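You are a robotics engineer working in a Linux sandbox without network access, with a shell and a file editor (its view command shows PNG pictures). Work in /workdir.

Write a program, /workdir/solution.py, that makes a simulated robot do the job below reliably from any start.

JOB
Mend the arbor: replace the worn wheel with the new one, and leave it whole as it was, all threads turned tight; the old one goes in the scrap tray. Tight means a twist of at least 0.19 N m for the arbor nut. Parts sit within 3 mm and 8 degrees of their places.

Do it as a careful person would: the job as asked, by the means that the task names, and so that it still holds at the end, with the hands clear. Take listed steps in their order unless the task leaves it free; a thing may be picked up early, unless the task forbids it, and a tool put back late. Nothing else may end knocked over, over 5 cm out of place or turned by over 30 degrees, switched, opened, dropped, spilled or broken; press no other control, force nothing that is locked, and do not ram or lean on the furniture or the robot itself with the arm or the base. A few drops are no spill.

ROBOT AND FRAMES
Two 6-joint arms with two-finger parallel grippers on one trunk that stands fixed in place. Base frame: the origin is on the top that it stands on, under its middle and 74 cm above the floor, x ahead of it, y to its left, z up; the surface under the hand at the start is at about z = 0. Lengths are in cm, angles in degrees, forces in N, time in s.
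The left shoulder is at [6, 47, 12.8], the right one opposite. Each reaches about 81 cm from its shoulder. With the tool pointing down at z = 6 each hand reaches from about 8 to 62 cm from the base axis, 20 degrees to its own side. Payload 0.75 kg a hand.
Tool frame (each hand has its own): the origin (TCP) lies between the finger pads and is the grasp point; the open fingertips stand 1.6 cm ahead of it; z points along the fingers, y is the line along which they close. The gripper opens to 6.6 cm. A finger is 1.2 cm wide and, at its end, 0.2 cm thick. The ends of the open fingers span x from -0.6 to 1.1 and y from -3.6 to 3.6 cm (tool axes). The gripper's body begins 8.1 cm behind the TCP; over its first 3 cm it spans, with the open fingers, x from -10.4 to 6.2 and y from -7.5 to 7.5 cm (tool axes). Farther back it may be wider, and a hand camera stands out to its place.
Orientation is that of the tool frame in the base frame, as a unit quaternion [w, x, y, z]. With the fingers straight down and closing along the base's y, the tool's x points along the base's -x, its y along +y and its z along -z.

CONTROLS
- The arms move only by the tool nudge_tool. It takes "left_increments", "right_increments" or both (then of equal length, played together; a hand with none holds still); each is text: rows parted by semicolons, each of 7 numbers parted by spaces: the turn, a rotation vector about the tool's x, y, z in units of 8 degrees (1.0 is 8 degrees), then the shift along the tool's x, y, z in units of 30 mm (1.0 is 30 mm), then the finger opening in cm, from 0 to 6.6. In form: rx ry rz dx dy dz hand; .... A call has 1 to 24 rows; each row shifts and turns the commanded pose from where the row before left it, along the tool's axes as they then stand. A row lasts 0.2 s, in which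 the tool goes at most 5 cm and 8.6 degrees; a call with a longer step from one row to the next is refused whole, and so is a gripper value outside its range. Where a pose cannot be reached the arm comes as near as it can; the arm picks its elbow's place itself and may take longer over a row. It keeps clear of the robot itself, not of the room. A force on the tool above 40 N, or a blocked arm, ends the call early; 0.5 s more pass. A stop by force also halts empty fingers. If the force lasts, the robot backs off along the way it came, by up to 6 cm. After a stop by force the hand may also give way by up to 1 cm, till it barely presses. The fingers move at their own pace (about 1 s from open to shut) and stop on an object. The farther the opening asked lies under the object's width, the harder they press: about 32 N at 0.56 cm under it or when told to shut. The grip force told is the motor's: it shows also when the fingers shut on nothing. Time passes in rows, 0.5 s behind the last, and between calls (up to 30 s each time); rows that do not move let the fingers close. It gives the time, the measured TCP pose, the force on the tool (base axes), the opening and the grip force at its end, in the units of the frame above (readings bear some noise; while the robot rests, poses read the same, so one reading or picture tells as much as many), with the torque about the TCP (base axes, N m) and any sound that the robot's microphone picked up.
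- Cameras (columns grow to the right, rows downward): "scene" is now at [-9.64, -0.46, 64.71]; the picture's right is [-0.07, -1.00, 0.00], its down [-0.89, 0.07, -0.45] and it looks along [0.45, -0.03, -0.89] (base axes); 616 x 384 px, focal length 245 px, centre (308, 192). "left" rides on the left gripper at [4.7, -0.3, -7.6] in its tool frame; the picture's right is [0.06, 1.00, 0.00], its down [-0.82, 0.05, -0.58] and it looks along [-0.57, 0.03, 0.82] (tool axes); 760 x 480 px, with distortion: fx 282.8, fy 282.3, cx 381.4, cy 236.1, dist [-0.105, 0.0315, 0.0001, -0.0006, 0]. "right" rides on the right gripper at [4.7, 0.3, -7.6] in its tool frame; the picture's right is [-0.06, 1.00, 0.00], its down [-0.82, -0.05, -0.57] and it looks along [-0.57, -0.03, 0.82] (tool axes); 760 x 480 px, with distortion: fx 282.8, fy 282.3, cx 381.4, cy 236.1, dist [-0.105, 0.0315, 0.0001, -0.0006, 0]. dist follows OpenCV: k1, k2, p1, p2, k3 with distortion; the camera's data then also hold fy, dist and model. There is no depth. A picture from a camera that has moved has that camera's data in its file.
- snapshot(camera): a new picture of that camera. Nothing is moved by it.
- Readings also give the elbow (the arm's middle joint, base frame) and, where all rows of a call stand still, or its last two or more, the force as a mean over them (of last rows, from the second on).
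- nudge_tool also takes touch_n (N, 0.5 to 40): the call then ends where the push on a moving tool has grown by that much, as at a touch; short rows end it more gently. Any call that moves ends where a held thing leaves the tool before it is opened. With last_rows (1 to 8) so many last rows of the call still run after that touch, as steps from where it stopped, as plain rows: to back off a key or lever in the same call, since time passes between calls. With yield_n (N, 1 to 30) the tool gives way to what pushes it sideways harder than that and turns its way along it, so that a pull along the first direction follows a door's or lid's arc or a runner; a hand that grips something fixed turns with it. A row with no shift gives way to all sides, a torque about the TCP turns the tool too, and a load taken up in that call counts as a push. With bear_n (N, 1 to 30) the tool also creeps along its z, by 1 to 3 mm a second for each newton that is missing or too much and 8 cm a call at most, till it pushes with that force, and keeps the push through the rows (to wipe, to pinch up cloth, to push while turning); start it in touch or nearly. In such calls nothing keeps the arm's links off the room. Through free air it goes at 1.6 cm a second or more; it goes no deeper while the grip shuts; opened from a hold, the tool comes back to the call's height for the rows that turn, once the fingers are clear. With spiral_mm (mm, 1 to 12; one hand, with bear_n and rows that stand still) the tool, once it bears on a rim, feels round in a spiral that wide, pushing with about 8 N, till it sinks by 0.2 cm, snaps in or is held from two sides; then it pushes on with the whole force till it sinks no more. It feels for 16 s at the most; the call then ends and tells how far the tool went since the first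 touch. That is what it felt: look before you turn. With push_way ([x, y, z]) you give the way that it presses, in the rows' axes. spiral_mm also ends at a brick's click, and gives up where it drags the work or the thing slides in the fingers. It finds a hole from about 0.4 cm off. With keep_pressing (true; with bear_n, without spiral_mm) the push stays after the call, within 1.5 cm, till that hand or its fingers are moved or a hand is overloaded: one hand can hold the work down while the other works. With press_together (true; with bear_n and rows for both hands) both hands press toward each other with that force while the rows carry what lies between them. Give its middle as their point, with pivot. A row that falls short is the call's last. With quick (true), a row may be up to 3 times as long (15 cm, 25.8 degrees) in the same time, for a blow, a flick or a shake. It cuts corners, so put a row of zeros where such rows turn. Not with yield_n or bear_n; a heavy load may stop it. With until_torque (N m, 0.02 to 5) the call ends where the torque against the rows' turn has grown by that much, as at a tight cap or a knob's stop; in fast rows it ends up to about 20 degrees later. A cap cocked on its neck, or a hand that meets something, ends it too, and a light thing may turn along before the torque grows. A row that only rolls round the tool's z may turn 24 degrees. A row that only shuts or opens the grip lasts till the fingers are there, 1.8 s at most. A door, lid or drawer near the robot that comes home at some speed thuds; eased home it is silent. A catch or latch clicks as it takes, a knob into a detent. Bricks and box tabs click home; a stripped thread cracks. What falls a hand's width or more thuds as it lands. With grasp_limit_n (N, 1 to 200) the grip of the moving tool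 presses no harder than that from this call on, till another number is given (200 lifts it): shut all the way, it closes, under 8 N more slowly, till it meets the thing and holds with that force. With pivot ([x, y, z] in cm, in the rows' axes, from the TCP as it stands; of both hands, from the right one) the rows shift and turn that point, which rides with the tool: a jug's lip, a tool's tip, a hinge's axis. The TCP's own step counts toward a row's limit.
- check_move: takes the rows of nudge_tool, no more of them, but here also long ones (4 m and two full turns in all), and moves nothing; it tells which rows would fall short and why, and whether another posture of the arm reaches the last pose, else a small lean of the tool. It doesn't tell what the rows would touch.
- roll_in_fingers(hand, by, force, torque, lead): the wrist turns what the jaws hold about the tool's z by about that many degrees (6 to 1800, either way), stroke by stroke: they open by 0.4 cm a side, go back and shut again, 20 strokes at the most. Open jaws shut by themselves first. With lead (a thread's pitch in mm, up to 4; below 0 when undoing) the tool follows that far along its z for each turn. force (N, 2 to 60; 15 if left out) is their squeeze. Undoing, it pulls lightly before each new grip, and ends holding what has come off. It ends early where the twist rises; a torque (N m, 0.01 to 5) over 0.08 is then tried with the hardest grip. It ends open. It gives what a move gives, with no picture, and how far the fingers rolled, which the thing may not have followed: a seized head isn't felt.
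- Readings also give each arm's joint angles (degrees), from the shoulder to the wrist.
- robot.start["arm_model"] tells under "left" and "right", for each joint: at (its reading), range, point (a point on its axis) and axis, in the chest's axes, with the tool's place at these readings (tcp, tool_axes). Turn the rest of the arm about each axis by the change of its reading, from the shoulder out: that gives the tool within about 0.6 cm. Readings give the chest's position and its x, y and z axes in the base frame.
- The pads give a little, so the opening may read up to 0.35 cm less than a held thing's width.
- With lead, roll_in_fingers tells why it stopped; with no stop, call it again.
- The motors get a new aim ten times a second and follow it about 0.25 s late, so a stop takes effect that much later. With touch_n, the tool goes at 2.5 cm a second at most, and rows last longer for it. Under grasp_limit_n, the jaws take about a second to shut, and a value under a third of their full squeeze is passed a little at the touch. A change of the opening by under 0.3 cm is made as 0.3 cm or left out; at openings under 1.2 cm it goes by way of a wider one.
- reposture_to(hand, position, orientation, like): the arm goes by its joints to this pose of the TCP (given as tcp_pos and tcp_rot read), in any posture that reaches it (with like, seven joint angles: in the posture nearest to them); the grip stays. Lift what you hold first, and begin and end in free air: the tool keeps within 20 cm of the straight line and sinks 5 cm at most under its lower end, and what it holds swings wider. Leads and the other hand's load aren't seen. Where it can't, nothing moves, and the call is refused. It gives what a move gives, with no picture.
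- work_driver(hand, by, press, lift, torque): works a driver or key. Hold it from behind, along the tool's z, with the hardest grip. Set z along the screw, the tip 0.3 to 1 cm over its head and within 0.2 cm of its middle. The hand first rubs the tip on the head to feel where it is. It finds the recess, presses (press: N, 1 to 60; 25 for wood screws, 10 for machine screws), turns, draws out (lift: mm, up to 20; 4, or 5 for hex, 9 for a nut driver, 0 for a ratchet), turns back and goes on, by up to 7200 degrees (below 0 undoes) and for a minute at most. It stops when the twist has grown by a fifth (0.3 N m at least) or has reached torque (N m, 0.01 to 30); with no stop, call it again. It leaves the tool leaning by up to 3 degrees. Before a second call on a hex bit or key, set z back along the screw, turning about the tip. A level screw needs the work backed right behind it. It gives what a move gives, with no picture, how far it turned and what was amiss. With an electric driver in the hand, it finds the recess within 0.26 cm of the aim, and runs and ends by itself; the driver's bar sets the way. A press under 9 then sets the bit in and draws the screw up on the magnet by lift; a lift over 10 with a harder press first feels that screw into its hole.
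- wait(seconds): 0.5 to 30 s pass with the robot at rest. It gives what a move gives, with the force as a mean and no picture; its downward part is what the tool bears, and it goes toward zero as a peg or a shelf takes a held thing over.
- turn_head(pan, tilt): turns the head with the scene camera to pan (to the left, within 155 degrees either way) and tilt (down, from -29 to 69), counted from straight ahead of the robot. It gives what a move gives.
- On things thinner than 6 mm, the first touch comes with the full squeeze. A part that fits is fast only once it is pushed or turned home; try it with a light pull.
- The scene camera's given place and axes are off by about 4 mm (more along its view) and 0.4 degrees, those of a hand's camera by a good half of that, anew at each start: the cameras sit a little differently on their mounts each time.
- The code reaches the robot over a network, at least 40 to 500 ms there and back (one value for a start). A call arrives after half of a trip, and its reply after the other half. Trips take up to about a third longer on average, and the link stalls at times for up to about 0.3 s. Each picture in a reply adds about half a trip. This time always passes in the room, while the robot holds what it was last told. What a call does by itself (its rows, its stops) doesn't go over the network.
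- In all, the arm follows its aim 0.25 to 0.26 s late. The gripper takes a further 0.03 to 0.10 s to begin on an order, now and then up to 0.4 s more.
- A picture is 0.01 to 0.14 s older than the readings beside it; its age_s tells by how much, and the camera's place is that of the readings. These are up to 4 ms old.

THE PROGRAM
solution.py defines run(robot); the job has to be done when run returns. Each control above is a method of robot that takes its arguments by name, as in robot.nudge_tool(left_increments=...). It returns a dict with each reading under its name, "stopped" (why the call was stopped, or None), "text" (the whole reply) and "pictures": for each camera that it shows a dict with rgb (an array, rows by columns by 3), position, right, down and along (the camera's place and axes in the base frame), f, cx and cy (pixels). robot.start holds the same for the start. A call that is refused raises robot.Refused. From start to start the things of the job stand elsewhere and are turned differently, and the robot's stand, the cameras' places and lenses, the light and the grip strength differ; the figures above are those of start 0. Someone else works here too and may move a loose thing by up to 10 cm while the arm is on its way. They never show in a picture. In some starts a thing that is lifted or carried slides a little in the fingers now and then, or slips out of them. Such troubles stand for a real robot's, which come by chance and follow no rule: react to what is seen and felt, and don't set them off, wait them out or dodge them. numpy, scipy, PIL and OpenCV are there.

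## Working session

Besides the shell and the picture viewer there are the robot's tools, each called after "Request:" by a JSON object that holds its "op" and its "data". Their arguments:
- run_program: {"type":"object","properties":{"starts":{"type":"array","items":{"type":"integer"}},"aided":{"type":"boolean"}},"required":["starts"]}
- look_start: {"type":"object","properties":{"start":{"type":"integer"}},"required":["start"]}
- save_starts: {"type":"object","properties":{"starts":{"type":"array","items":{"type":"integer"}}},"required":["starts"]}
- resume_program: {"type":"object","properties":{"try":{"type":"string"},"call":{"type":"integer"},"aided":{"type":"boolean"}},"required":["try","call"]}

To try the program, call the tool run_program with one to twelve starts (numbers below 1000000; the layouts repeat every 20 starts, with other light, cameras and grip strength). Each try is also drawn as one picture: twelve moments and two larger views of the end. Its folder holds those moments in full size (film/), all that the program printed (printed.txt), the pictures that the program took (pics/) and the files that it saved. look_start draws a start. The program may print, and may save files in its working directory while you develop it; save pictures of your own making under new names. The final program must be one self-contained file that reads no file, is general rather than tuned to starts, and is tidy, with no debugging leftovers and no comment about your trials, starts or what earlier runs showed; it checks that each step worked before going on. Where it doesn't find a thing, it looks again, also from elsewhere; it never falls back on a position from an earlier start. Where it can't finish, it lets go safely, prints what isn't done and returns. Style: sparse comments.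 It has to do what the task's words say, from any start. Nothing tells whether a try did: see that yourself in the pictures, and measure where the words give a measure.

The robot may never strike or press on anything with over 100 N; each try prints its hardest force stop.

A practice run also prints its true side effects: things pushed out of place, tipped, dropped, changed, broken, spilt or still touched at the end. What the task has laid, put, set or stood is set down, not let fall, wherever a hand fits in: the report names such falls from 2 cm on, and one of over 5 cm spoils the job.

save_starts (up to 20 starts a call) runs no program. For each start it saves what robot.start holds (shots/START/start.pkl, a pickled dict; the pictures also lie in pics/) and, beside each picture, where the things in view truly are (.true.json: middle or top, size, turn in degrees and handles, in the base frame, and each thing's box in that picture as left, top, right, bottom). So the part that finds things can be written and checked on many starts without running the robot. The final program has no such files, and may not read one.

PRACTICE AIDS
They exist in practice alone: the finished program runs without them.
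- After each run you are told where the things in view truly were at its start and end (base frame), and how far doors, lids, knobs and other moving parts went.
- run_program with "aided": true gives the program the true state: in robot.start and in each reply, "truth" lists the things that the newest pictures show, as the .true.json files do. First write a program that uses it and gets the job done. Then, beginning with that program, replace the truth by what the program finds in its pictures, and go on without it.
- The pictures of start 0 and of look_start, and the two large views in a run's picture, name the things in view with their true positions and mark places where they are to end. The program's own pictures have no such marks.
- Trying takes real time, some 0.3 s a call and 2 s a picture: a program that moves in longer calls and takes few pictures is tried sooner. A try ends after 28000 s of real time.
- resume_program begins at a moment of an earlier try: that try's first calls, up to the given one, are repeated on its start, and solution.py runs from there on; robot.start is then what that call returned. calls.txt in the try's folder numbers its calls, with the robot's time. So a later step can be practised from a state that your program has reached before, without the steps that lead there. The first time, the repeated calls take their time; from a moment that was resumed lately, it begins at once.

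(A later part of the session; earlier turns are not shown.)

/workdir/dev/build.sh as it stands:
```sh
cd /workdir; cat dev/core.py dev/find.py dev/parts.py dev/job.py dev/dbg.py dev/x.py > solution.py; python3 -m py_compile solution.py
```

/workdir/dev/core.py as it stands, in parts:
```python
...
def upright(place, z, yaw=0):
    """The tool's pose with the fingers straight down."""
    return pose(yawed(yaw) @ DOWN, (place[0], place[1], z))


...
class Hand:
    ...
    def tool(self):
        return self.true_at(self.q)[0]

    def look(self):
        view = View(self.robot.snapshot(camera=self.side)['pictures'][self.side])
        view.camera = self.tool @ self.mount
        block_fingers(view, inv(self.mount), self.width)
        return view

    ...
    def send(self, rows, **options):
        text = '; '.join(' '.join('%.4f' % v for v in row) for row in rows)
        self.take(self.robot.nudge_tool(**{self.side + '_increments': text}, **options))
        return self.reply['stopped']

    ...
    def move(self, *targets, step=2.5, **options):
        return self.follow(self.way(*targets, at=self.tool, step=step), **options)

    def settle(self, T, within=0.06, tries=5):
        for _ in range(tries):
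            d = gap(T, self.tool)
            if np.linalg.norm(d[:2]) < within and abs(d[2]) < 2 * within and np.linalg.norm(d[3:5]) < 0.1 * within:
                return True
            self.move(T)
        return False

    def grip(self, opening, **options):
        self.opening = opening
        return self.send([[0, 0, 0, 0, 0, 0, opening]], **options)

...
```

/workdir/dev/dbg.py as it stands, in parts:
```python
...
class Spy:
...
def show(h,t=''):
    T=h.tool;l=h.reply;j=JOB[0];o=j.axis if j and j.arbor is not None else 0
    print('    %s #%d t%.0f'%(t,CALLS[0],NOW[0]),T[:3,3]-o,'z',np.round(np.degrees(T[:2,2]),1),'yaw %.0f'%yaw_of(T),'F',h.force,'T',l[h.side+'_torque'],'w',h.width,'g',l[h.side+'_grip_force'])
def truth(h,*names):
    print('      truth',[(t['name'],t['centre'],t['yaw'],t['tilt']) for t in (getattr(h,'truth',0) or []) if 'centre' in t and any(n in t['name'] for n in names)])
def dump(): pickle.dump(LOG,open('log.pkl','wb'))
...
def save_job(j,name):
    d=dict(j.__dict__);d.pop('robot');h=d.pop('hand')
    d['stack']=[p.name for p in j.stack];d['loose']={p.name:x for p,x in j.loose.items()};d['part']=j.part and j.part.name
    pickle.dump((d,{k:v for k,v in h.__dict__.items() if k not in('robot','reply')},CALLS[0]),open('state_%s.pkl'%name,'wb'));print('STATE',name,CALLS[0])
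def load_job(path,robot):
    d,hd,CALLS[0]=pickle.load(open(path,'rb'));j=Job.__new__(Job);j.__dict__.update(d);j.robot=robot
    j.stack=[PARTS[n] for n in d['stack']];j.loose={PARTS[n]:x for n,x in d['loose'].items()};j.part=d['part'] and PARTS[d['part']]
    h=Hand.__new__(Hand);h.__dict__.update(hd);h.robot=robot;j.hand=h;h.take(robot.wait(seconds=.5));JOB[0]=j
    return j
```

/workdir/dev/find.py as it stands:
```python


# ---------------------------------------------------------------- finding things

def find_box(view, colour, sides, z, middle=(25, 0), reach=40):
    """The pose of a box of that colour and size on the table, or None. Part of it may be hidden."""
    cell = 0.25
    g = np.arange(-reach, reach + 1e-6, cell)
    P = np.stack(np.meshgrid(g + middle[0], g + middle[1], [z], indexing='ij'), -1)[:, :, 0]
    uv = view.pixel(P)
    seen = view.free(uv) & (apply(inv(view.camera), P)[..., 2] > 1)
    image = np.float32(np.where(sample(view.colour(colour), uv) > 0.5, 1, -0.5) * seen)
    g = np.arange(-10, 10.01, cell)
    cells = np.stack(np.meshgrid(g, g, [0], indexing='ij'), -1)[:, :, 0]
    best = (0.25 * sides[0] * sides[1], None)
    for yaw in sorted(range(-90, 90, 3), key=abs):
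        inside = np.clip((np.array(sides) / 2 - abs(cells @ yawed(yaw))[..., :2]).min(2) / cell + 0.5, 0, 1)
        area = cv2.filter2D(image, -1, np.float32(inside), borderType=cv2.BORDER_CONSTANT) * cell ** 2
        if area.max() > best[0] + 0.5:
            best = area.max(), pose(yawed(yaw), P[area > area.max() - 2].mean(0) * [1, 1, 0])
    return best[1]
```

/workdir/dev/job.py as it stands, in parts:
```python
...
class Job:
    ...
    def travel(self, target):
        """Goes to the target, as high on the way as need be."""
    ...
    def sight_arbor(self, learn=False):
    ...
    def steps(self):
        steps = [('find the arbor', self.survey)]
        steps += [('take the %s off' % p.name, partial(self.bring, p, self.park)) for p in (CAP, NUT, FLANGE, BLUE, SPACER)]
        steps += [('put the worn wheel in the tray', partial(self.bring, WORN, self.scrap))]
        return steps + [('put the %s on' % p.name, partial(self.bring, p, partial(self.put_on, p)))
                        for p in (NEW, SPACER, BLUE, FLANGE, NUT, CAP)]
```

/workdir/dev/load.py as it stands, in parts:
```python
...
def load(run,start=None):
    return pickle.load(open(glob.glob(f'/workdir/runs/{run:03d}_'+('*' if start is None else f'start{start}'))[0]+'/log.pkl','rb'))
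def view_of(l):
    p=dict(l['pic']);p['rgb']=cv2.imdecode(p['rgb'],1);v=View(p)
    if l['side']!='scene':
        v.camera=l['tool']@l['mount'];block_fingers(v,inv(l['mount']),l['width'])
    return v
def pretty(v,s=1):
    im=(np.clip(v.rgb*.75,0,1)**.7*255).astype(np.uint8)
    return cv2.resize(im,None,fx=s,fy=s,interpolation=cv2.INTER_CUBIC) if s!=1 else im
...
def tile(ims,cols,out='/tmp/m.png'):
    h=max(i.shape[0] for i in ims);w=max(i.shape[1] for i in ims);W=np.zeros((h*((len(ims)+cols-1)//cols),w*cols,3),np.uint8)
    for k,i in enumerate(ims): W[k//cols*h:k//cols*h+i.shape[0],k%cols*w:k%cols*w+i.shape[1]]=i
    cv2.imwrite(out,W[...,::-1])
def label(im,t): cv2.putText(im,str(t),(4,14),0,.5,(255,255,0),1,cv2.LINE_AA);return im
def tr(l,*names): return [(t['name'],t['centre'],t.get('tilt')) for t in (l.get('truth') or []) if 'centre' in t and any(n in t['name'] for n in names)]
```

View /tmp/m.png

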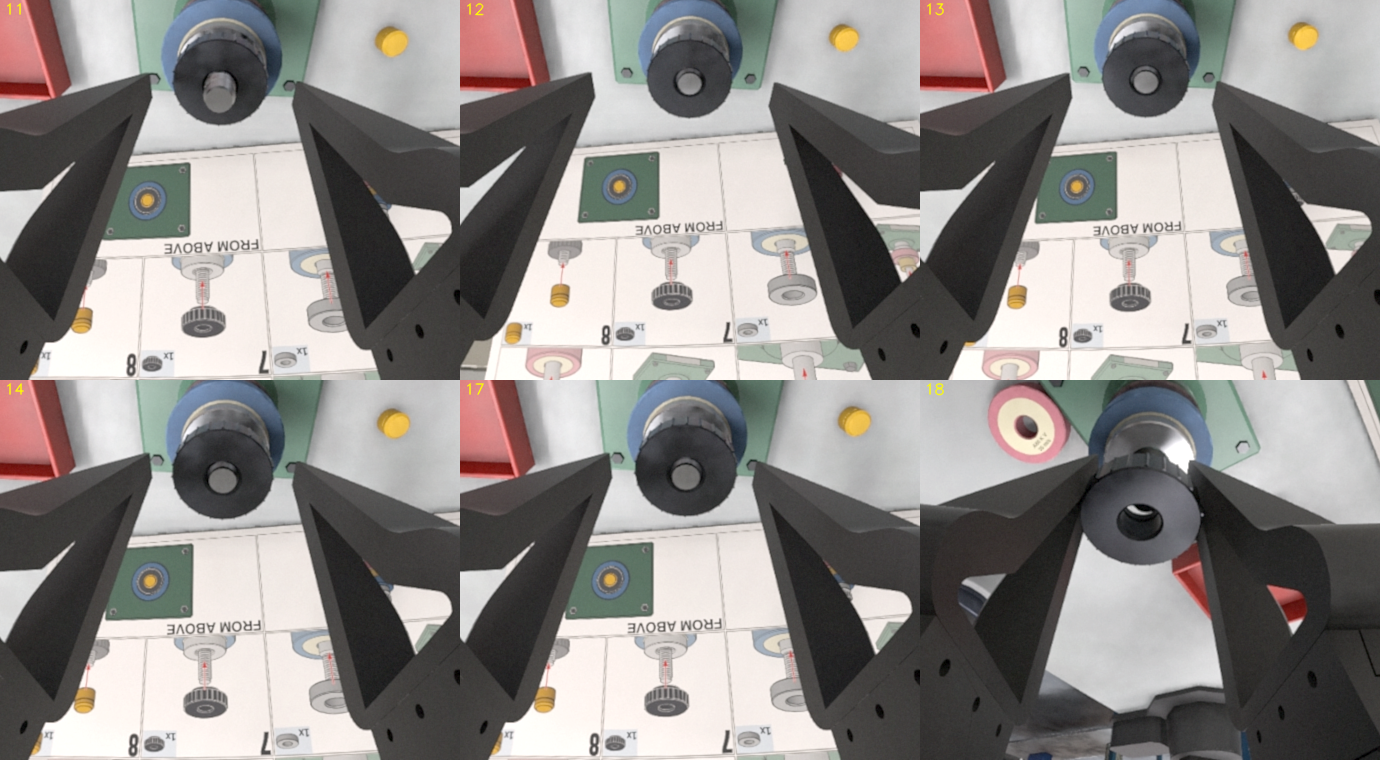

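```bash
cd /workdir; grep -v '^\.$' runs/015_start9/printed.txt | cut -c1-200 | sed -n '/STEP 0/,/left the fingers;/p' ; sed -n 105,124p runs/015_start9/calls.txt | cut -c1-420
```

```text
STEP 0 find the arbor
      find_box L0 green (array([27.25,  4.75,  0.  ]), array([0., 0.]), 0)
      find_box L0 red (array([ 27.75, -15.54,   0.  ]), array([0., 0.]), 0)
      find_lying L0 new wheel [ 9.95  1.82 -0.03]
      sighted L2 [-0.05 -0.32  0.4 ] [-1.29  0.95  2.09]
      sighted L3 [-0.04  0.21 -0.02] [-0.01  0.25 -0.03]
      sighted L4 [-0.07 -0.14  0.07] [-0.14 -0.35 -0.16]
      sighted L5 [ 0.01 -0.08  0.  ] [ 0.28  0.2  -0.04]
    survey  #11 t11 [ 0.21 -0.14 16.57] z [-0.1  0.6] yaw 0 F [-4.5  8.  -2.7] T [-0.13, -0.1, 0.04] w 6.6 g 0.1
STATE 0 11
STEP 1 take the cap off
      sighted L6 [0.02 0.03 0.01] [0.03 0.01 0.13]
      sighted L7 [-0.02  0.01 -0.03] [-0.06 -0.07  0.  ]
    reach_down cap #19 t19 [-0.02  0.03 13.93] z [-0.1 -0.2] yaw -0 F [ 0.5 -1.   3.2] T [0.22, 0.04, 0.02] w 3.5 g 0.0
    close_on cap #20 t21 [-0.05  0.02 13.92] z [-0.2 -0.2] yaw -0 F [-1.   0.9  2.3] T [0.03, -0.07, 0.02] w 1.9 g 33.0
      >> #21 heard: pop
    draw_off  #21 t23 [-0.18  0.05 15.79] z [-0.2  0.6] yaw -1 F [ 1.9 -1.3 -4.1] T [-0.19, 0.03, 0.02] w 1.9 g 32.9
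      find_held L8 cap (array([-0.04,  0.02,  2.07]), array([-0.47,  0.04]), 0)
      find_lying L8 new wheel None
      find_held L9 cap (array([-0.11,  0.02,  2.13]), array([-0.06, -0.01]), 0)
      >> #26 stopped in row 8 (left hand): touch
    lower_onto  -> 0.010387203915711574 #26 t30 [ 0.47 13.02  2.14] z [-0.3  0.2] yaw -0 F [-2.6  4.  -0.7] T [-0.13, -0.1, 0.01] w 1.9 g 33.0
    park  #28 t33 [ 0.4  13.07  5.81] z [-0.3  0.7] yaw -0 F [ 0.8 -0.7 -5.7] T [-0.09, -0.16, -0.07] w 3.5 g 0.1
STATE 1 28
STEP 2 take the nut off
      sighted L10 [0.02 0.   0.02] [-0.08  0.16 -0.02]
      sighted L11 [-0.03 -0.04 -0.08] [ 0.2  -0.07  0.02]
    reach_down nut #43 t49 [-0.18  0.03 12.17] z [-0.1  0.1] yaw -0 F [ 1.3 -2.5 -1.9] T [0.07, -0.05, 0.02] w 5.3 g 0.1
    close_on nut #48 t55 [ 0.02  0.08 12.27] z [0.  0.1] yaw -125 F [ 0.3 -1.2  4.6] T [0.15, -0.16, 0.0] w 3.54 g 32.1
    close_on nut #53 t68 [-0.04  0.04 12.48] z [0.5 0.3] yaw -126 F [-0.9  3.6  2.9] T [0.1, 0.1, -0.01] w 3.6 g 32.8
    close_on nut #60 t80 [-0.1  -0.09 12.33] z [ 0.1 -0.1] yaw -126 F [-3.   5.7 -1.8] T [-0.1, 0.0, -0.07] w 3.6 g 32.5
    close_on nut #67 t90 [-0.16 -0.15 12.53] z [0.2 0. ] yaw -125 F [ 2.2 -4.6  0.8] T [0.11, 0.29, -0.05] w 3.64 g 32.6
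    close_on nut #72 t100 [ 0.03  0.08 12.5 ] z [0.1 0.5] yaw -125 F [-1.7  3.2  0.5] T [-0.02, -0.11, -0.01] w 3.64 g 32.4
    close_on nut #79 t112 [ 0.09  0.2  12.7 ] z [0.1 0.2] yaw -125 F [-1.4  2.7 -5.3] T [-0.02, -0.01, -0.01] w 3.67 g 31.5
    close_on nut #84 t122 [-0.11 -0.07 12.88] z [ 0.3 -0. ] yaw -126 F [-2.5  4.8 -0.1] T [0.19, -0.03, -0.02] w 3.71 g 32.8
    close_on nut #89 t131 [-0.02  0.04 12.84] z [-0.4 -0. ] yaw -125 F [-2.7  5.1 -0.6] T [-0.16, -0.3, -0.01] w 3.71 g 32.7
    close_on nut #93 t140 [-0.08 -0.08 12.88] z [-0.7 -0. ] yaw -124 F [-0.8  0.8  0.8] T [0.05, -0.01, -0.02] w 3.54 g 32.2
    close_on nut #100 t151 [ 0.04  0.12 13.27] z [0.  0.1] yaw -125 F [ 0.8  0.  -1. ] T [0.12, 0.04, -0.04] w 3.6 g 32.5
    close_on nut #105 t161 [ 0.01  0.07 13.18] z [-0.3 -0.1] yaw -126 F [ 1.   0.7 -0.2] T [0.05, 0.02, -0.05] w 3.6 g 32.5
    close_on nut #110 t170 [-0.11 -0.16 13.42] z [ 0.1 -0.1] yaw -126 F [-3.1  2.3  0.6] T [0.22, 0.07, 0.05] w 3.57 g 31.8
    close_on nut #118 t183 [ 0.11  0.18 13.06] z [0.3 0.5] yaw -125 F [ 1.7 -1.3 -0.5] T [0.14, -0.03, -0.06] w 3.57 g 32.7
      >> #119 stopped in row 5 (left hand): the held thing left the tool; the commanded pose is now the measured one
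  !! undo_nut  the nut left the fingers
     #120 t190 [-2.87 -1.38 14.37] z [-1.5 -1. ] yaw 80 F [-9.6 -2.1 -2. ] T [-0.36, 0.19, -0.16] w 2.89 g 0.1
the nut left the fingers; trying again
105 161.3 s nudge_tool
106 164.0 s nudge_tool
107 165.1 s nudge_tool
108 167.8 s nudge_tool
109 168.6 s nudge_tool
110 170.4 s nudge_tool
111 173.1 s nudge_tool
112 175.1 s nudge_tool
113 176.1 s nudge_tool
114 178.8 s nudge_tool
115 179.7 s nudge_tool
116 180.5 s nudge_tool
117 181.4 s nudge_tool
118 183.2 s nudge_tool
119 184.8 s nudge_tool
120 189.8 s nudge_tool
121 191.2 s nudge_tool
122 194.9 s nudge_tool
123 195.1 s snapshot
124 196.6 s nudge_tool
```

```bash
cd /workdir; for s in 1 2; do grep -v '^\.$' runs/015_start$s/printed.txt | cut -c1-200 | sed -n '/STEP 2/,/STATE 2/p'; done
```

```text
STEP 2 take the nut off
      sighted L10 [ 0.03 -0.03  0.  ] [-0.01  0.11 -0.11]
      sighted L11 [ 0.02  0.04 -0.03] [0.04 0.01 0.08]
    reach_down nut #33 t36 [ 0.08  0.02 12.1 ] z [-0.1 -0.1] yaw 0 F [ 2.4 -6.8  0.5] T [0.0, 0.02, -0.03] w 5.3 g 0.0
    close_on nut #37 t41 [ 0.02  0.08 12.1 ] z [0.1 0.2] yaw -125 F [ 0.  -0.7  0.2] T [0.12, -0.05, 0.05] w 3.55 g 32.0
    close_on nut #41 t52 [-0.06 -0.07 12.3 ] z [0.1 0.1] yaw -125 F [-0.6  1.2  0.4] T [-0.1, 0.12, -0.04] w 3.63 g 32.0
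    close_on nut #48 t62 [ 0.    0.02 12.31] z [0.1 0.1] yaw -125 F [-1.   1.9  0. ] T [-0.16, 0.12, -0.04] w 3.67 g 32.8
    close_on nut #55 t72 [ 0.01  0.07 12.37] z [0.2 0.2] yaw -125 F [ 2.8 -7.6  3.1] T [0.3, -0.03, 0.0] w 3.71 g 32.2
    close_on nut #60 t80 [-0.04 -0.02 12.44] z [-0.5  0.4] yaw -125 F [-2.6  9.3 -0.3] T [-0.27, -0.08, 0.02] w 3.71 g 32.2
    close_on nut #66 t90 [-0.06 -0.03 12.92] z [ 0.1 -0.3] yaw -125 F [ 1.7 -3.2 -0.2] T [-0.21, -0.16, -0.02] w 3.67 g 31.8
    close_on nut #71 t98 [ 0.06  0.1  13.02] z [0.1 0.5] yaw -126 F [-1.   0.7  4.2] T [0.25, 0.18, -0.06] w 3.55 g 32.0
    close_on nut #78 t109 [-0.04 -0.07 12.97] z [ 0.  -0.2] yaw -125 F [-1.9  7.2  0.3] T [0.04, 0.12, -0.04] w 3.59 g 32.8
    close_on nut #85 t119 [-0.04 -0.04 13.25] z [-0.1 -0.2] yaw -125 F [-3.8  7.3  0.2] T [0.01, 0.06, -0.06] w 3.63 g 32.3
    close_on nut #92 t129 [-0.06 -0.05 13.14] z [ 0.1 -0.1] yaw -125 F [ 0.6 -0.3  0.2] T [-0.1, -0.07, 0.01] w 3.67 g 32.3
    close_on nut #98 t138 [-0.04 -0.01 12.92] z [-0.1  0.4] yaw -125 F [-1.8  6.3  0.3] T [-0.26, 0.01, 0.0] w 3.71 g 32.4
    close_on nut #105 t149 [-0.05 -0.11 13.71] z [-0.4 -0.8] yaw -125 F [-0.2 -0.6  0.2] T [-0.23, -0.02, 0.0] w 3.71 g 32.7
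    undo_nut  #107 t153 [ 0.02  0.09 14.32] z [0.2 0.3] yaw 85 F [-0.7  1.  -5.4] T [-0.13, 0.03, -0.01] w 3.71 g 32.3
    draw_off  #108 t154 [ 0.1  -0.12 16.44] z [ 0.3 -0.1] yaw 85 F [-0.2 -0.3 -5.1] T [-0.19, -0.16, -0.01] w 3.71 g 32.4
      find_held L12 nut (array([-0.17,  0.02,  2.83]), array([-1.79, -0.01]), 0)
      find_lying L12 new wheel [-1.82 16.96 -0.17]
      find_lying L12 cap None
      find_held L13 nut (array([ 0.18, -0.01,  2.39]), array([-0.79, -0.05]), 0)
      >> #113 stopped in row 8 (left hand): touch
    lower_onto  -> 0.15334213584102097 #113 t162 [-14.52   9.9    2.54] z [-0.3 -0.3] yaw -0 F [-0.3 -0.5 -1.8] T [-0.28, 0.05, 0.04] w 3.71 g 31.8
    park  #115 t164 [-14.46  10.08   6.37] z [0.1 0.7] yaw 0 F [ 0.3  0.1 -4.6] T [-0.22, 0.0, 0.01] w 5.3 g 0.1
STATE 2 115
STEP 2 take the nut off
      sighted L10 [-0.01 -0.04  0.02] [-0.    0.07  0.05]
      sighted L11 [ 0.02  0.01 -0.  ] [0.08 0.   0.08]
    reach_down nut #43 t44 [ 0.12  0.04 12.25] z [ 0. -0.] yaw 0 F [ 0.5 -0.4 -4.3] T [-0.11, 0.02, -0.03] w 5.3 g 0.0
    close_on nut #46 t48 [ 0.01  0.03 12.38] z [0.1 0.1] yaw -125 F [ 2.7 -4.8  0.2] T [0.12, 0.23, 0.04] w 3.55 g 32.3
    close_on nut #53 t61 [ 0.01  0.06 11.99] z [-0.1  0.4] yaw -125 F [ 4.2 -9.1  3.3] T [0.24, 0.28, 0.0] w 3.61 g 32.3
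    close_on nut #60 t71 [-0.14 -0.16 12.5 ] z [ 0.1 -0. ] yaw -125 F [ 3.9 -8.1  0.6] T [0.18, 0.19, -0.06] w 3.69 g 32.7
    close_on nut #65 t80 [ 0.1   0.15 12.57] z [-0.3  0.2] yaw -125 F [ 1.7 -1.7  1.5] T [0.19, 0.02, -0.05] w 3.67 g 32.6
    close_on nut #72 t90 [ 0.07  0.12 12.32] z [-0.2  0.3] yaw -125 F [ 2.3 -5.3  0.2] T [0.04, 0.1, -0.05] w 3.7 g 32.7
    close_on nut #77 t98 [-0.03  0.03 12.83] z [-0.3 -0.5] yaw -126 F [ 0.6 -0.2 -0.5] T [-0.18, -0.16, 0.02] w 3.67 g 32.5
    close_on nut #84 t108 [ 0.01  0.07 12.62] z [-0.3  0.3] yaw -125 F [ 1.7 -2.8  4.4] T [0.09, 0.07, -0.01] w 3.55 g 32.5
    close_on nut #90 t118 [-0.19 -0.2  12.84] z [ 0.1 -0. ] yaw -125 F [ 1.4 -6.6  0.3] T [0.18, 0.03, -0.01] w 3.55 g 32.8
    close_on nut #96 t127 [ 0.02  0.07 12.89] z [0.2 0.1] yaw -125 F [  6.7 -13.6   0.9] T [0.28, 0.24, -0.01] w 3.58 g 32.0
    close_on nut #100 t135 [ 0.06  0.15 12.9 ] z [0.3 0.2] yaw -125 F [ 4.  -7.7  0.5] T [0.1, 0.18, 0.06] w 3.64 g 32.6
    close_on nut #106 t144 [-0.1  -0.09 13.48] z [-0.2 -0.3] yaw -126 F [ 0.9 -1.7  8.9] T [0.24, 0.39, -0.06] w 3.71 g 32.1
    close_on nut #113 t154 [-0.11 -0.13 13.43] z [ 0.3 -0.2] yaw -125 F [ 0.   0.1 -0.7] T [-0.12, -0.14, -0.02] w 3.71 g 32.7
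    undo_nut  #115 t158 [-0.02  0.02 14.37] z [-0.4  0.2] yaw 86 F [ 0.   1.7 -6.2] T [-0.15, -0.08, 0.0] w 3.71 g 32.0
    draw_off  #116 t160 [ 0.03 -0.25 16.45] z [ 0.1 -0.4] yaw 86 F [-0.4 -0.8 -5.4] T [-0.23, -0.02, 0.03] w 3.71 g 32.9
      find_held L12 nut (array([0.1 , 0.02, 2.14]), array([-0.97,  0.04]), 0)
      find_lying L12 new wheel None
      find_lying L12 cap None
      find_held L13 nut (array([0.08, 0.01, 2.16]), array([-0.27,  0.01]), 0)
      >> #121 stopped in row 7 (left hand): touch
    lower_onto  -> 0.07707209883091881 #121 t167 [-5.36 12.79  2.24] z [ 0.1 -0.4] yaw -0 F [ 0.  -0.1  0.8] T [-0.18, -0.15, 0.0] w 3.71 g 32.2
    park  #123 t169 [-5.48 12.94  6.06] z [-0.3  0.9] yaw 0 F [-0.9 -0.3 -6. ] T [-0.18, -0.08, -0.02] w 5.31 g 0.0
STATE 2 123
```

```bash
cd /workdir; cat > dev/x_full.py <<'EOF'
def run(robot):
    out=sys.stdout;sys.stdout=open('debug.txt','w',buffering=1)
    robot=Spy(robot);j=JOB[0]=Job(robot);end='done'
    try:
        for k,(name,step) in enumerate(j.steps()):
            print('STEP',k,name);step();save_job(j,str(k))
        j.travel(upright(j.axis+(0,12,0),20))
    except Trouble as e: print('TROUBLE',e);end='TROUBLE %s'%e
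    finally: dump();sys.stdout.close();sys.stdout=out
    print(end,'t',NOW[0])
EOF
cat > dev/x.py <<'EOF'
def run(robot):
    robot=Spy(robot);j=load_job('/workdir/runs/015_start9/state_1.pkl',robot) if os.path.exists('/workdir/runs/015_start9/state_1.pkl') else None
    if j is None:
        import base64;open('s.pkl','wb').write(base64.b64decode(STATE));j=load_job('s.pkl',robot)
    h=j.hand;h.opening=2.98
    try:
        show(h,'start');h.look();truth(h,'nut')
        for k in range(10):
            h.send([[0,0,-21/8,0,0,0,h.opening]]);show(h,'roll');h.look();truth(h,'nut')
    finally: dump()
EOF
python3 - <<'EOF'
import base64
s=base64.b64encode(open('/workdir/runs/015_start9/state_1.pkl','rb').read()).decode()
open('/workdir/dev/x.py','a').write('STATE=%r\n'%s)
EOF
sh dev/build.sh
```

```text
(no output)
```

Request:
{"op": "resume_program", "data": {"try": "015_start9", "call": 118, "aided": true}}

```text
start 9: the program ran to its end; ended at 198 s after 22 calls; force stops 0; side effects: ws nut is still touched; picture: runs/016_start9/film.png
truly, at the start (base frame, cm): new wheel middle [36.6, 6.8, 0.8], turned 58.0 degrees; wheel spacer middle [27.0, 5.0, 6.9], turned -90.0 degrees; blue wheel middle [27.0, 5.0, 8.5], turned -90.0 degrees; arbor flange middle [27.0, 5.0, 9.6], turned -90.0 degrees; arbor nut middle [27.0, 5.0, 10.9], turned -90.0 degrees; thread cap middle [27.0, 5.0, 12.7], turned -90.0 degrees; worn wheel middle [27.0, 5.0, 5.2], turned -90.0 degrees; scrap tray top [27.0, -15.0, 0.4], turned -90.0 degrees; scrap tray middle [27.0, -15.0, 1.4], turned -90.0 degrees; leaflet middle [57.9, 5.9, 13.3], turned -99.0 degrees
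truly, at the end (base frame, cm): arbor flange middle [27.0, 5.0, 3.9], turned -90.0 degrees; new wheel middle [36.6, 6.8, 0.8], turned 58.0 degrees; wheel spacer middle [27.0, 5.0, 6.9], turned -90.0 degrees; blue wheel middle [27.0, 5.0, 8.5], turned -90.0 degrees; arbor flange middle [27.0, 5.0, 9.6], turned -90.0 degrees; arbor nut middle [27.0, 5.0, 12.4], turned 136.0 degrees; thread cap middle [27.6, 17.8, 0.8], turned -90.0 degrees; worn wheel middle [27.0, 5.0, 5.2], turned -90.0 degrees; scrap tray top [27.0, -15.0, 0.4], turned -90.0 degrees; scrap tray middle [27.0, -15.0, 1.4], turned -90.0 degrees; leaflet middle [57.9, 5.9, 13.3], turned -99.0 degrees
    start #29 t184 [ 0.11  0.21 13.12] z [0.4 0.5] yaw -125 F [ 0.9 -1.7 -0.2] T [0.13, -0.05, -0.07] w 3.57 g 31.8
      truth [('arbor nut', [27.0, 5.0, 12.0], -57.0, 0)]
    roll #31 t186 [ 0.17  0.78 13.14] z [-0.1  1.7] yaw -104 F [-3.9 11.3  0.3] T [0.01, -0.08, -0.07] w 3.37 g 30.0
      truth [('arbor nut', [27.0, 4.9, 12.0], -53.0, 0)]
    roll #33 t188 [-0.12  0.78 13.12] z [-0.5  1.9] yaw -84 F [-6.3 12.2  5.3] T [-0.09, -0.03, -0.1] w 3.37 g 29.7
      truth [('arbor nut', [27.0, 4.9, 12.0], -33.0, 1)]
    roll #35 t189 [-0.42  0.69 13.16] z [-0.7  2. ] yaw -62 F [-7.1 13.3  4.3] T [-0.04, 0.06, -0.03] w 3.37 g 29.6
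      truth [('arbor nut', [27.0, 4.9, 12.0], -11.0, 1)]
    roll #37 t190 [-0.65  0.53 13.16] z [-0.8  1.8] yaw -41 F [-9.  12.6 -0.5] T [0.31, 0.09, 0.07] w 3.37 g 30.3
      truth [('arbor nut', [27.0, 4.9, 12.0], 9.0, 1)]
    roll #39 t192 [-0.84  0.25 13.14] z [-0.7  1.3] yaw -20 F [-7.7 11.1  0.3] T [0.25, 0.1, -0.01] w 3.37 g 19.3
      truth [('arbor nut', [27.0, 5.0, 12.0], 31.0, 1)]
    roll #41 t193 [-0.87 -0.03 13.2 ] z [-0.5  0.6] yaw 0 F [-6.8  8.   0.6] T [0.13, 0.11, -0.02] w 3.37 g 19.7
      truth [('arbor nut', [27.0, 5.0, 12.0], 52.0, 1)]
    roll #43 t194 [-0.87 -0.29 13.31] z [-0.4  0. ] yaw 21 F [-5.3  3.4  0.4] T [0.17, 0.07, -0.06] w 3.33 g 18.9
      truth [('arbor nut', [27.0, 5.0, 12.2], 73.0, 1)]
    roll #45 t195 [-0.82 -0.6  13.4 ] z [ 0.1 -0.5] yaw 41 F [-1.9  0.1 -5.9] T [-0.15, -0.01, -0.06] w 3.3 g 18.1
      truth [('arbor nut', [27.0, 5.0, 12.3], 94.0, 2)]
    roll #47 t196 [-0.56 -0.79 13.51] z [ 0.6 -1.1] yaw 62 F [-0.4 -5.4 -6.8] T [-0.21, -0.11, -0.12] w 3.3 g 18.3
      truth [('arbor nut', [27.0, 5.0, 12.3], 114.0, 2)]
    roll #49 t197 [-0.21 -0.89 13.57] z [ 1.1 -1.7] yaw 83 F [  4.1 -11.5  -6.6] T [-0.15, -0.01, -0.18] w 3.3 g 17.3
      truth [('arbor nut', [27.0, 5.0, 12.4], 136.0, 3)]
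```

```bash
cd /workdir; cat > dev/x.py <<'EOF'
def run(robot):
    robot=Spy(robot);j=load_job('/workdir/runs/015_start1/state_5.pkl',robot)
    h=j.hand;h.opening=3.0
    try:
        j.travel(upright(j.axis,16.5));j.sight_arbor()
        for z in (14.1,13.3,12.2):
            for x in (-0.8,-0.5,-0.2,0.2,0.6,0.9,1.2):
                h.move(upright(j.axis+(x,0,0),z));h.settle(upright(j.axis+(x,0,0),z),.05,3);a=(h.tool[:3,3]-j.axis)
                h.grip(0.7);b=h.tool[:3,3]-j.axis
                print('z %.2f shaft x %.2f -> %.2f w %.2f g %.0f'%(a[2],a[0],b[0],h.width,h.reply['left_grip_force']),h.force)
                h.grip(3.0)
        h.move(upright(j.axis,17))
        try:
            h.send([[0,0,22/8,0,0,0,3]]*4,pivot=[0.3,0,0]);show(h,'pivot')
        except robot.Refused as e: print(e)
    finally: dump()
EOF
sh dev/build.sh
```

```text
(no output)
```

Request:
{"op": "resume_program", "data": {"try": "015_start1", "call": 167}}

```text
start 1: the program ran to its end; ended at 369 s after 124 calls; force stops 0; side effects: none; picture: runs/017_start1/film.png
truly, at the start (base frame, cm): new wheel middle [20.2, 21.8, 0.8], turned 167.0 degrees; blue wheel middle [22.0, 5.0, 8.5], turned -90.0 degrees; arbor flange middle [22.0, 5.0, 9.6], turned -90.0 degrees; arbor nut middle [22.0, 5.0, 10.9], turned -90.0 degrees; thread cap middle [22.0, 5.0, 12.7], turned -90.0 degrees; worn wheel middle [22.0, 5.0, 5.2], turned -90.0 degrees; scrap tray top [22.0, -15.0, 0.4], turned -90.0 degrees; leaflet middle [49.2, 4.9, 13.3], turned -89.0 degrees; scrap tray middle [22.0, -15.0, 1.4], turned -90.0 degrees
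truly, at the end (base frame, cm): arbor flange middle [22.0, 5.0, 3.9], turned -90.0 degrees; new wheel middle [20.2, 21.8, 0.8], turned 167.0 degrees; wheel spacer middle [24.1, 32.7, 0.9], turned -90.0 degrees; blue wheel middle [16.7, 29.7, 0.7], turned -90.0 degrees; arbor flange middle [9.1, 22.5, 0.5], turned -90.0 degrees; arbor nut middle [7.5, 15.0, 0.8], turned -158.0 degrees; thread cap middle [13.4, 17.9, 0.8], turned -90.0 degrees; worn wheel middle [22.0, 5.0, 5.2], turned -90.0 degrees; scrap tray top [22.0, -15.0, 0.4], turned -90.0 degrees; scrap tray middle [22.0, -15.0, 1.4], turned -90.0 degrees; leaflet middle [49.2, 4.9, 13.3], turned -89.0 degrees
      sighted L0 [-0.09 -0.04  0.04] [ 0.13 -0.04  0.04]
z 14.14 shaft x -0.83 -> -0.80 w 0.78 g 5 [ 0.7 -2.8 -2.2]
z 14.11 shaft x -0.53 -> -0.53 w 1.05 g 19 [ 0.4 -2.8  0.8]
z 14.10 shaft x -0.24 -> -0.05 w 1.13 g 33 [ 0.9 -3.2 -0.8]
z 14.08 shaft x 0.19 -> 0.20 w 1.13 g 33 [ 1.  -3.9  4.4]
z 13.95 shaft x 0.52 -> 0.54 w 1.13 g 33 [ 2.6 -6.6 -0.3]
z 14.10 shaft x 0.91 -> 0.94 w 1.13 g 15 [-2.1  4.4 -0.5]
z 13.90 shaft x 1.18 -> 1.14 w 1.01 g 19 [ 3.7 -8.9 -0.5]
z 13.35 shaft x -0.83 -> -0.80 w 0.94 g 22 [-2.1  6.8 -1.3]
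z 13.36 shaft x -0.38 -> -0.39 w 1.13 g 33 [-1.1  3.5  0.1]
z 13.18 shaft x -0.19 -> -0.16 w 1.13 g 33 [-0.9  2.6  0.5]
z 13.14 shaft x 0.15 -> 0.12 w 1.13 g 33 [ 2.7 -6.8  0.2]
z 13.36 shaft x 0.63 -> 0.48 w 1.13 g 33 [-4.6 12.  -0.4]
z 13.20 shaft x 0.79 -> 0.81 w 1.13 g 33 [ 1.6 -7.2  0.6]
z 13.32 shaft x 1.12 -> 1.26 w 0.86 g 24 [ 0.8 -0.6  0.4]
z 12.24 shaft x -0.71 -> -0.72 w 0.94 g 20 [-2.4  3.8  0.4]
z 12.20 shaft x -0.43 -> -0.39 w 1.13 g 14 [ 2.2 -7.2 -0.6]
z 12.11 shaft x -0.14 -> -0.12 w 1.13 g 33 [-1.6  1.4 -5.4]
z 12.20 shaft x 0.22 -> 0.27 w 1.13 g 33 [-3.2  7.9  0.8]
z 12.14 shaft x 0.75 -> 0.76 w 1.13 g 33 [-0.6  2.6  1.2]
z 11.99 shaft x 0.96 -> 0.97 w 1.09 g 24 [ 1.1 -3.5 -3. ]
z 12.28 shaft x 1.17 -> 1.20 w 0.90 g 20 [ 0.9 -2.8  3.6]
    pivot #291 t368 [-0.44 -0.35 17.43] z [-0.  -0.2] yaw -87 F [ 1.5 -4.1 -1.6] T [0.17, 0.03, -0.02] w 2.96 g 0.0
```

```bash
cd /workdir; for s in 1 4 9; do grep -v '^\.$' runs/015_start$s/printed.txt | grep -A3 'find_box L[1-9]' | cut -c1-200; done
cat > /tmp/a.py <<'EOF'
exec(open('/workdir/dev/load.py').read())
ims=[]
for s in (1,4,9):
    L=load(15,s);l=L[-1];print(l['tool'][:3,3],l['A'][:3,3],tr(l,'tray'),np.degrees(l['q']))
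    ims.append(label(pretty(view_of(l)),s))
ims.append(cv2.imread('/workdir/runs/015_start4/film.png')[-480:,:760,::-1])
tile(ims,2)
EOF
python3 /tmp/a.py
```

```text
      find_box L28 red (array([ 21.97, -11.16,   0.  ]), array([0., 0.]), -81)
  !! scrap  the tray is out of reach
     #184 t263 [  0.38 -18.09   9.08] z [ -0.1 -12.8] yaw -90 F [ 2.  -7.1  2.2] T [0.26, -0.02, -0.02] w 5.69 g 32.2
TROUBLE the tray is out of reach
      find_box L34 red (array([ 26.37, -12.09,   0.  ]), array([0., 0.]), -87)
  !! scrap  the tray is out of reach
     #224 t314 [  0.37 -17.46   9.42] z [  0.5 -18. ] yaw -90 F [-5.9 16.7 -2.3] T [0.21, -0.03, 0.02] w 5.71 g 32.3
TROUBLE the tray is out of reach
      find_box L31 red (array([ 27.2 , -12.97,   0.  ]), array([0., 0.]), -84)
  !! scrap  the tray is out of reach
     #303 t462 [  0.48 -18.     9.12] z [  0.6 -18.1] yaw -90 F [  4.2 -10.2   1.8] T [0.16, 0.03, 0.0] w 5.71 g 32.6
TROUBLE the tray is out of reach
[ 22.33 -12.19   9.08] [21.95  5.9   0.  ] [('scrap tray', [22.0, -15.0, 1.4], 0)] [ 74.72  54.78  28.37   3.82  80.32 -13.59]
[ 26.87 -12.08   9.42] [26.5   5.38  0.  ] [('scrap tray', [27.0, -15.0, 1.4], 0)] [ 68.71  54.68  30.52   3.53  80.09 -25.64]
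[ 27.73 -13.25   9.12] [27.25  4.75  0.  ] [('scrap tray', [27.0, -15.0, 1.4], 0)] [ 68.55  55.8   28.57   4.99  79.34 -24.32]
```

View /tmp/m.png

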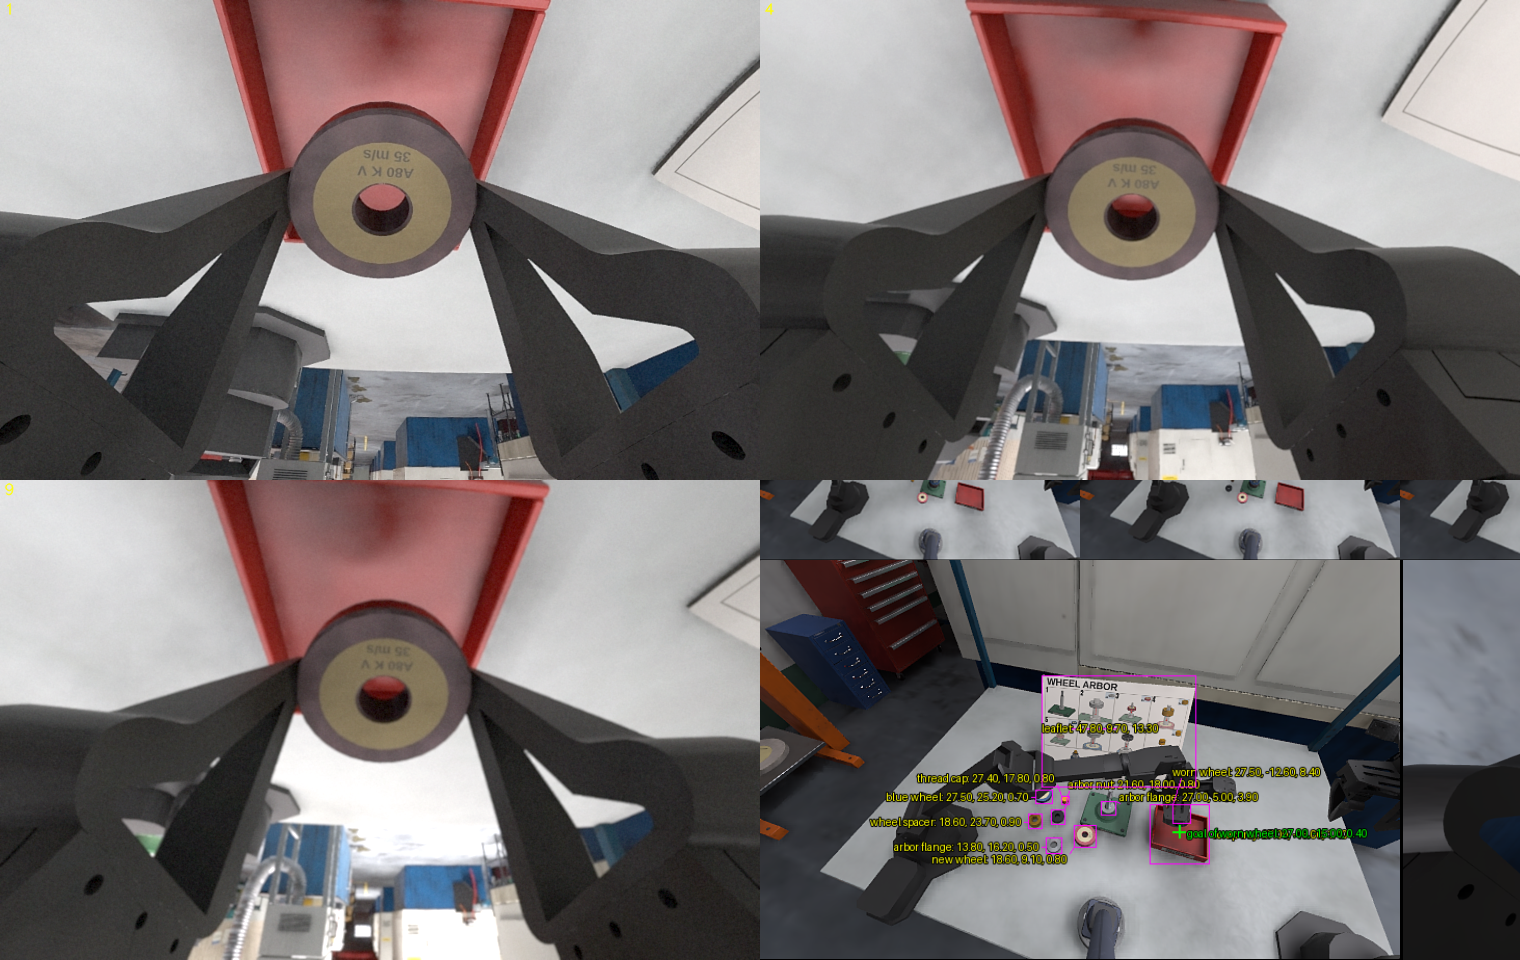

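```bash
cd /workdir; grep -v '^\.$' runs/015_start2/printed.txt | cut -c1-170 | sed -n '/STEP 3/,$p' | grep -v sighted | head -48; cat > /tmp/a.py <<'EOF'
exec(open('/workdir/dev/load.py').read())
for s in (1,2,4,9):
    L=load(15,s);last={}
    for k,l in enumerate(L):
        for t in l.get('truth') or []:
            if 'centre' in t and t['centre'][2]<1.5 and 'tray' not in t['name']:
                c=np.array(t['centre'])
                if t['name'] in last and np.linalg.norm(c-last[t['name']])>.3: print(s,k,l['tag'],t['name'],last[t['name']],c)
                last[t['name']]=c
EOF
python3 /tmp/a.py
```

```text
STEP 3 take the flange off
    reach_down flange #135 t180 [ 0.01  0.02 10.92] z [ 0. -0.] yaw 0 F [-3.8  8.9 -0.1] T [-0.23, -0.19, -0.01] w 5.62 g 0.3
    close_on flange #136 t182 [-0.03 -0.   10.91] z [-0.2  0.2] yaw 0 F [-4.6  9.2  1. ] T [-0.29, -0.1, 0.02] w 3.9 g 32.6
    draw_off  #137 t185 [-0.01  0.26 15.66] z [-0.5  0.9] yaw 0 F [ 0.  -0.6 -5.5] T [-0.22, -0.04, 0.04] w 3.9 g 32.6
      find_held L16 flange (array([-0.01,  0.  ,  1.74]), array([-0.5 , -0.04]), 0)
      find_lying L16 new wheel None
      find_lying L16 cap [ 0.56 13.38 -0.13]
      find_lying L16 nut [-5.4  12.79 -0.04]
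      find_held L17 flange (array([-0.02,  0.01,  1.78]), array([ 0.86, -0.11]), 0)
      >> #142 stopped in row 8 (left hand): touch
    lower_onto  -> 0.08677473241469347 #142 t193 [ 0.66 20.26  1.87] z [ 0.6 -0.8] yaw -0 F [ 2.4 -2.6  1.6] T [0.1, -0.03, 0.0] w 3.9 g 32.1
    park  #144 t195 [ 0.55 20.53  5.62] z [-0.1  0.4] yaw -0 F [-0.7 -0.3 -5.4] T [-0.17, -0.12, 0.02] w 5.51 g 0.1
STATE 3 144
STEP 4 take the blue wheel off
    reach_down blue wheel #153 t204 [-0.   -0.01  9.88] z [-0.1  0.2] yaw -0 F [-1.3  2.8 -3.2] T [-0.25, -0.04, 0.02] w 6.6 g 0.1
    close_on blue wheel #154 t206 [ 0.04 -0.02  9.93] z [-0.1  0.2] yaw -0 F [-1.1  1.6 -0.5] T [0.02, 0.09, -0.01] w 5.7 g 32.5
    draw_off  #155 t209 [ 0.04 -0.   15.81] z [0.  0.4] yaw 0 F [ 0.2 -0.5 -4.9] T [-0.22, -0.15, 0.04] w 5.7 g 32.5
      find_held L20 blue wheel (array([0.06, 0.02, 2.05]), array([-0.84, -0.05]), 0)
      find_lying L20 new wheel None
      find_lying L20 cap [ 0.57 13.33 -0.11]
      find_lying L20 nut [-5.38 12.74 -0.03]
      find_lying L20 flange [ 0.79 20.39 -0.13]
      find_held L21 blue wheel (array([0.06, 0.02, 2.04]), array([-0.77,  0.08]), 0)
      >> #160 stopped in row 6 (left hand): touch
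    lower_onto  -> 0.12873926842073846 #160 t217 [-12.92  17.93   2.17] z [0.2 0.2] yaw 0 F [0.6 0.5 3.3] T [-0.32, -0.02, 0.05] w 5.7 g 32.3
    park  #162 t220 [-12.97  18.04   5.99] z [0.  0.8] yaw 0 F [ 0.4  0.  -4.9] T [-0.21, -0.06, -0.01] w 6.6 g 0.0
STATE 4 162
STEP 5 take the spacer off
    reach_down spacer #173 t231 [ 0.02 -0.01  7.95] z [0.  0.1] yaw 0 F [-2.   0.3  1.9] T [-0.17, -0.03, 0.03] w 5.1 g 0.0
    close_on spacer #174 t233 [0.02 0.03 7.85] z [0.1 0.1] yaw 0 F [-0.8  1.   4.2] T [-0.22, 0.03, 0.04] w 3.53 g 32.7
    draw_off  #175 t237 [-0.08  0.09 15.74] z [-0.8  0.8] yaw 0 F [ 0.5 -1.8 -6.4] T [-0.21, -0.05, 0.02] w 3.53 g 32.3
      find_held L24 spacer (array([0.04, 0.01, 1.77]), array([-0.1 ,  0.02]), 0)
      find_lying L24 new wheel None
      find_lying L24 cap [ 0.57 13.42 -0.12]
      find_lying L24 nut [ 0.53 19.61  0.33]
      find_lying L24 flange [ 0.75 20.42 -0.05]
      find_lying L24 blue wheel None
      find_held L25 spacer (array([0.05, 0.01, 1.88]), array([-0.37, -0.09]), 0)
      >> #179 stopped in row 2 (left hand): touch
      >> #180 stopped in row 3 (left hand): touch
    lower_onto  -> 1.5336341633561128 #180 t244 [-5.58 13.03  3.41] z [-0.2 -0.2] yaw 0 F [-0.2  0.4  1.9] T [-0.3, -0.14, 0.03] w 3.52 g 32.5
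  !! park  something lies under the spacer
     #180 t244 [-5.58 13.03  3.41] z [-0.2 -0.2] yaw 0 F [-0.2  0.4  1.9] T [-0.3, -0.14, 0.03] w 3.52 g 32.5
something lies under the spacer; trying again
    recover spacer #181 t246 [-5.59 13.15  5.08] z [-0.5  0.5] yaw 0 F [ 0.5 -1.5 -7.6] T [-0.23, -0.06, 0.02] w 3.52 g 32.4
      find_held L26 spacer (array([0.06, 0.01, 1.8 ]), array([-0.59, -0.03]), 0)
      find_lying L26 new wheel None
      find_lying L26 cap None
```

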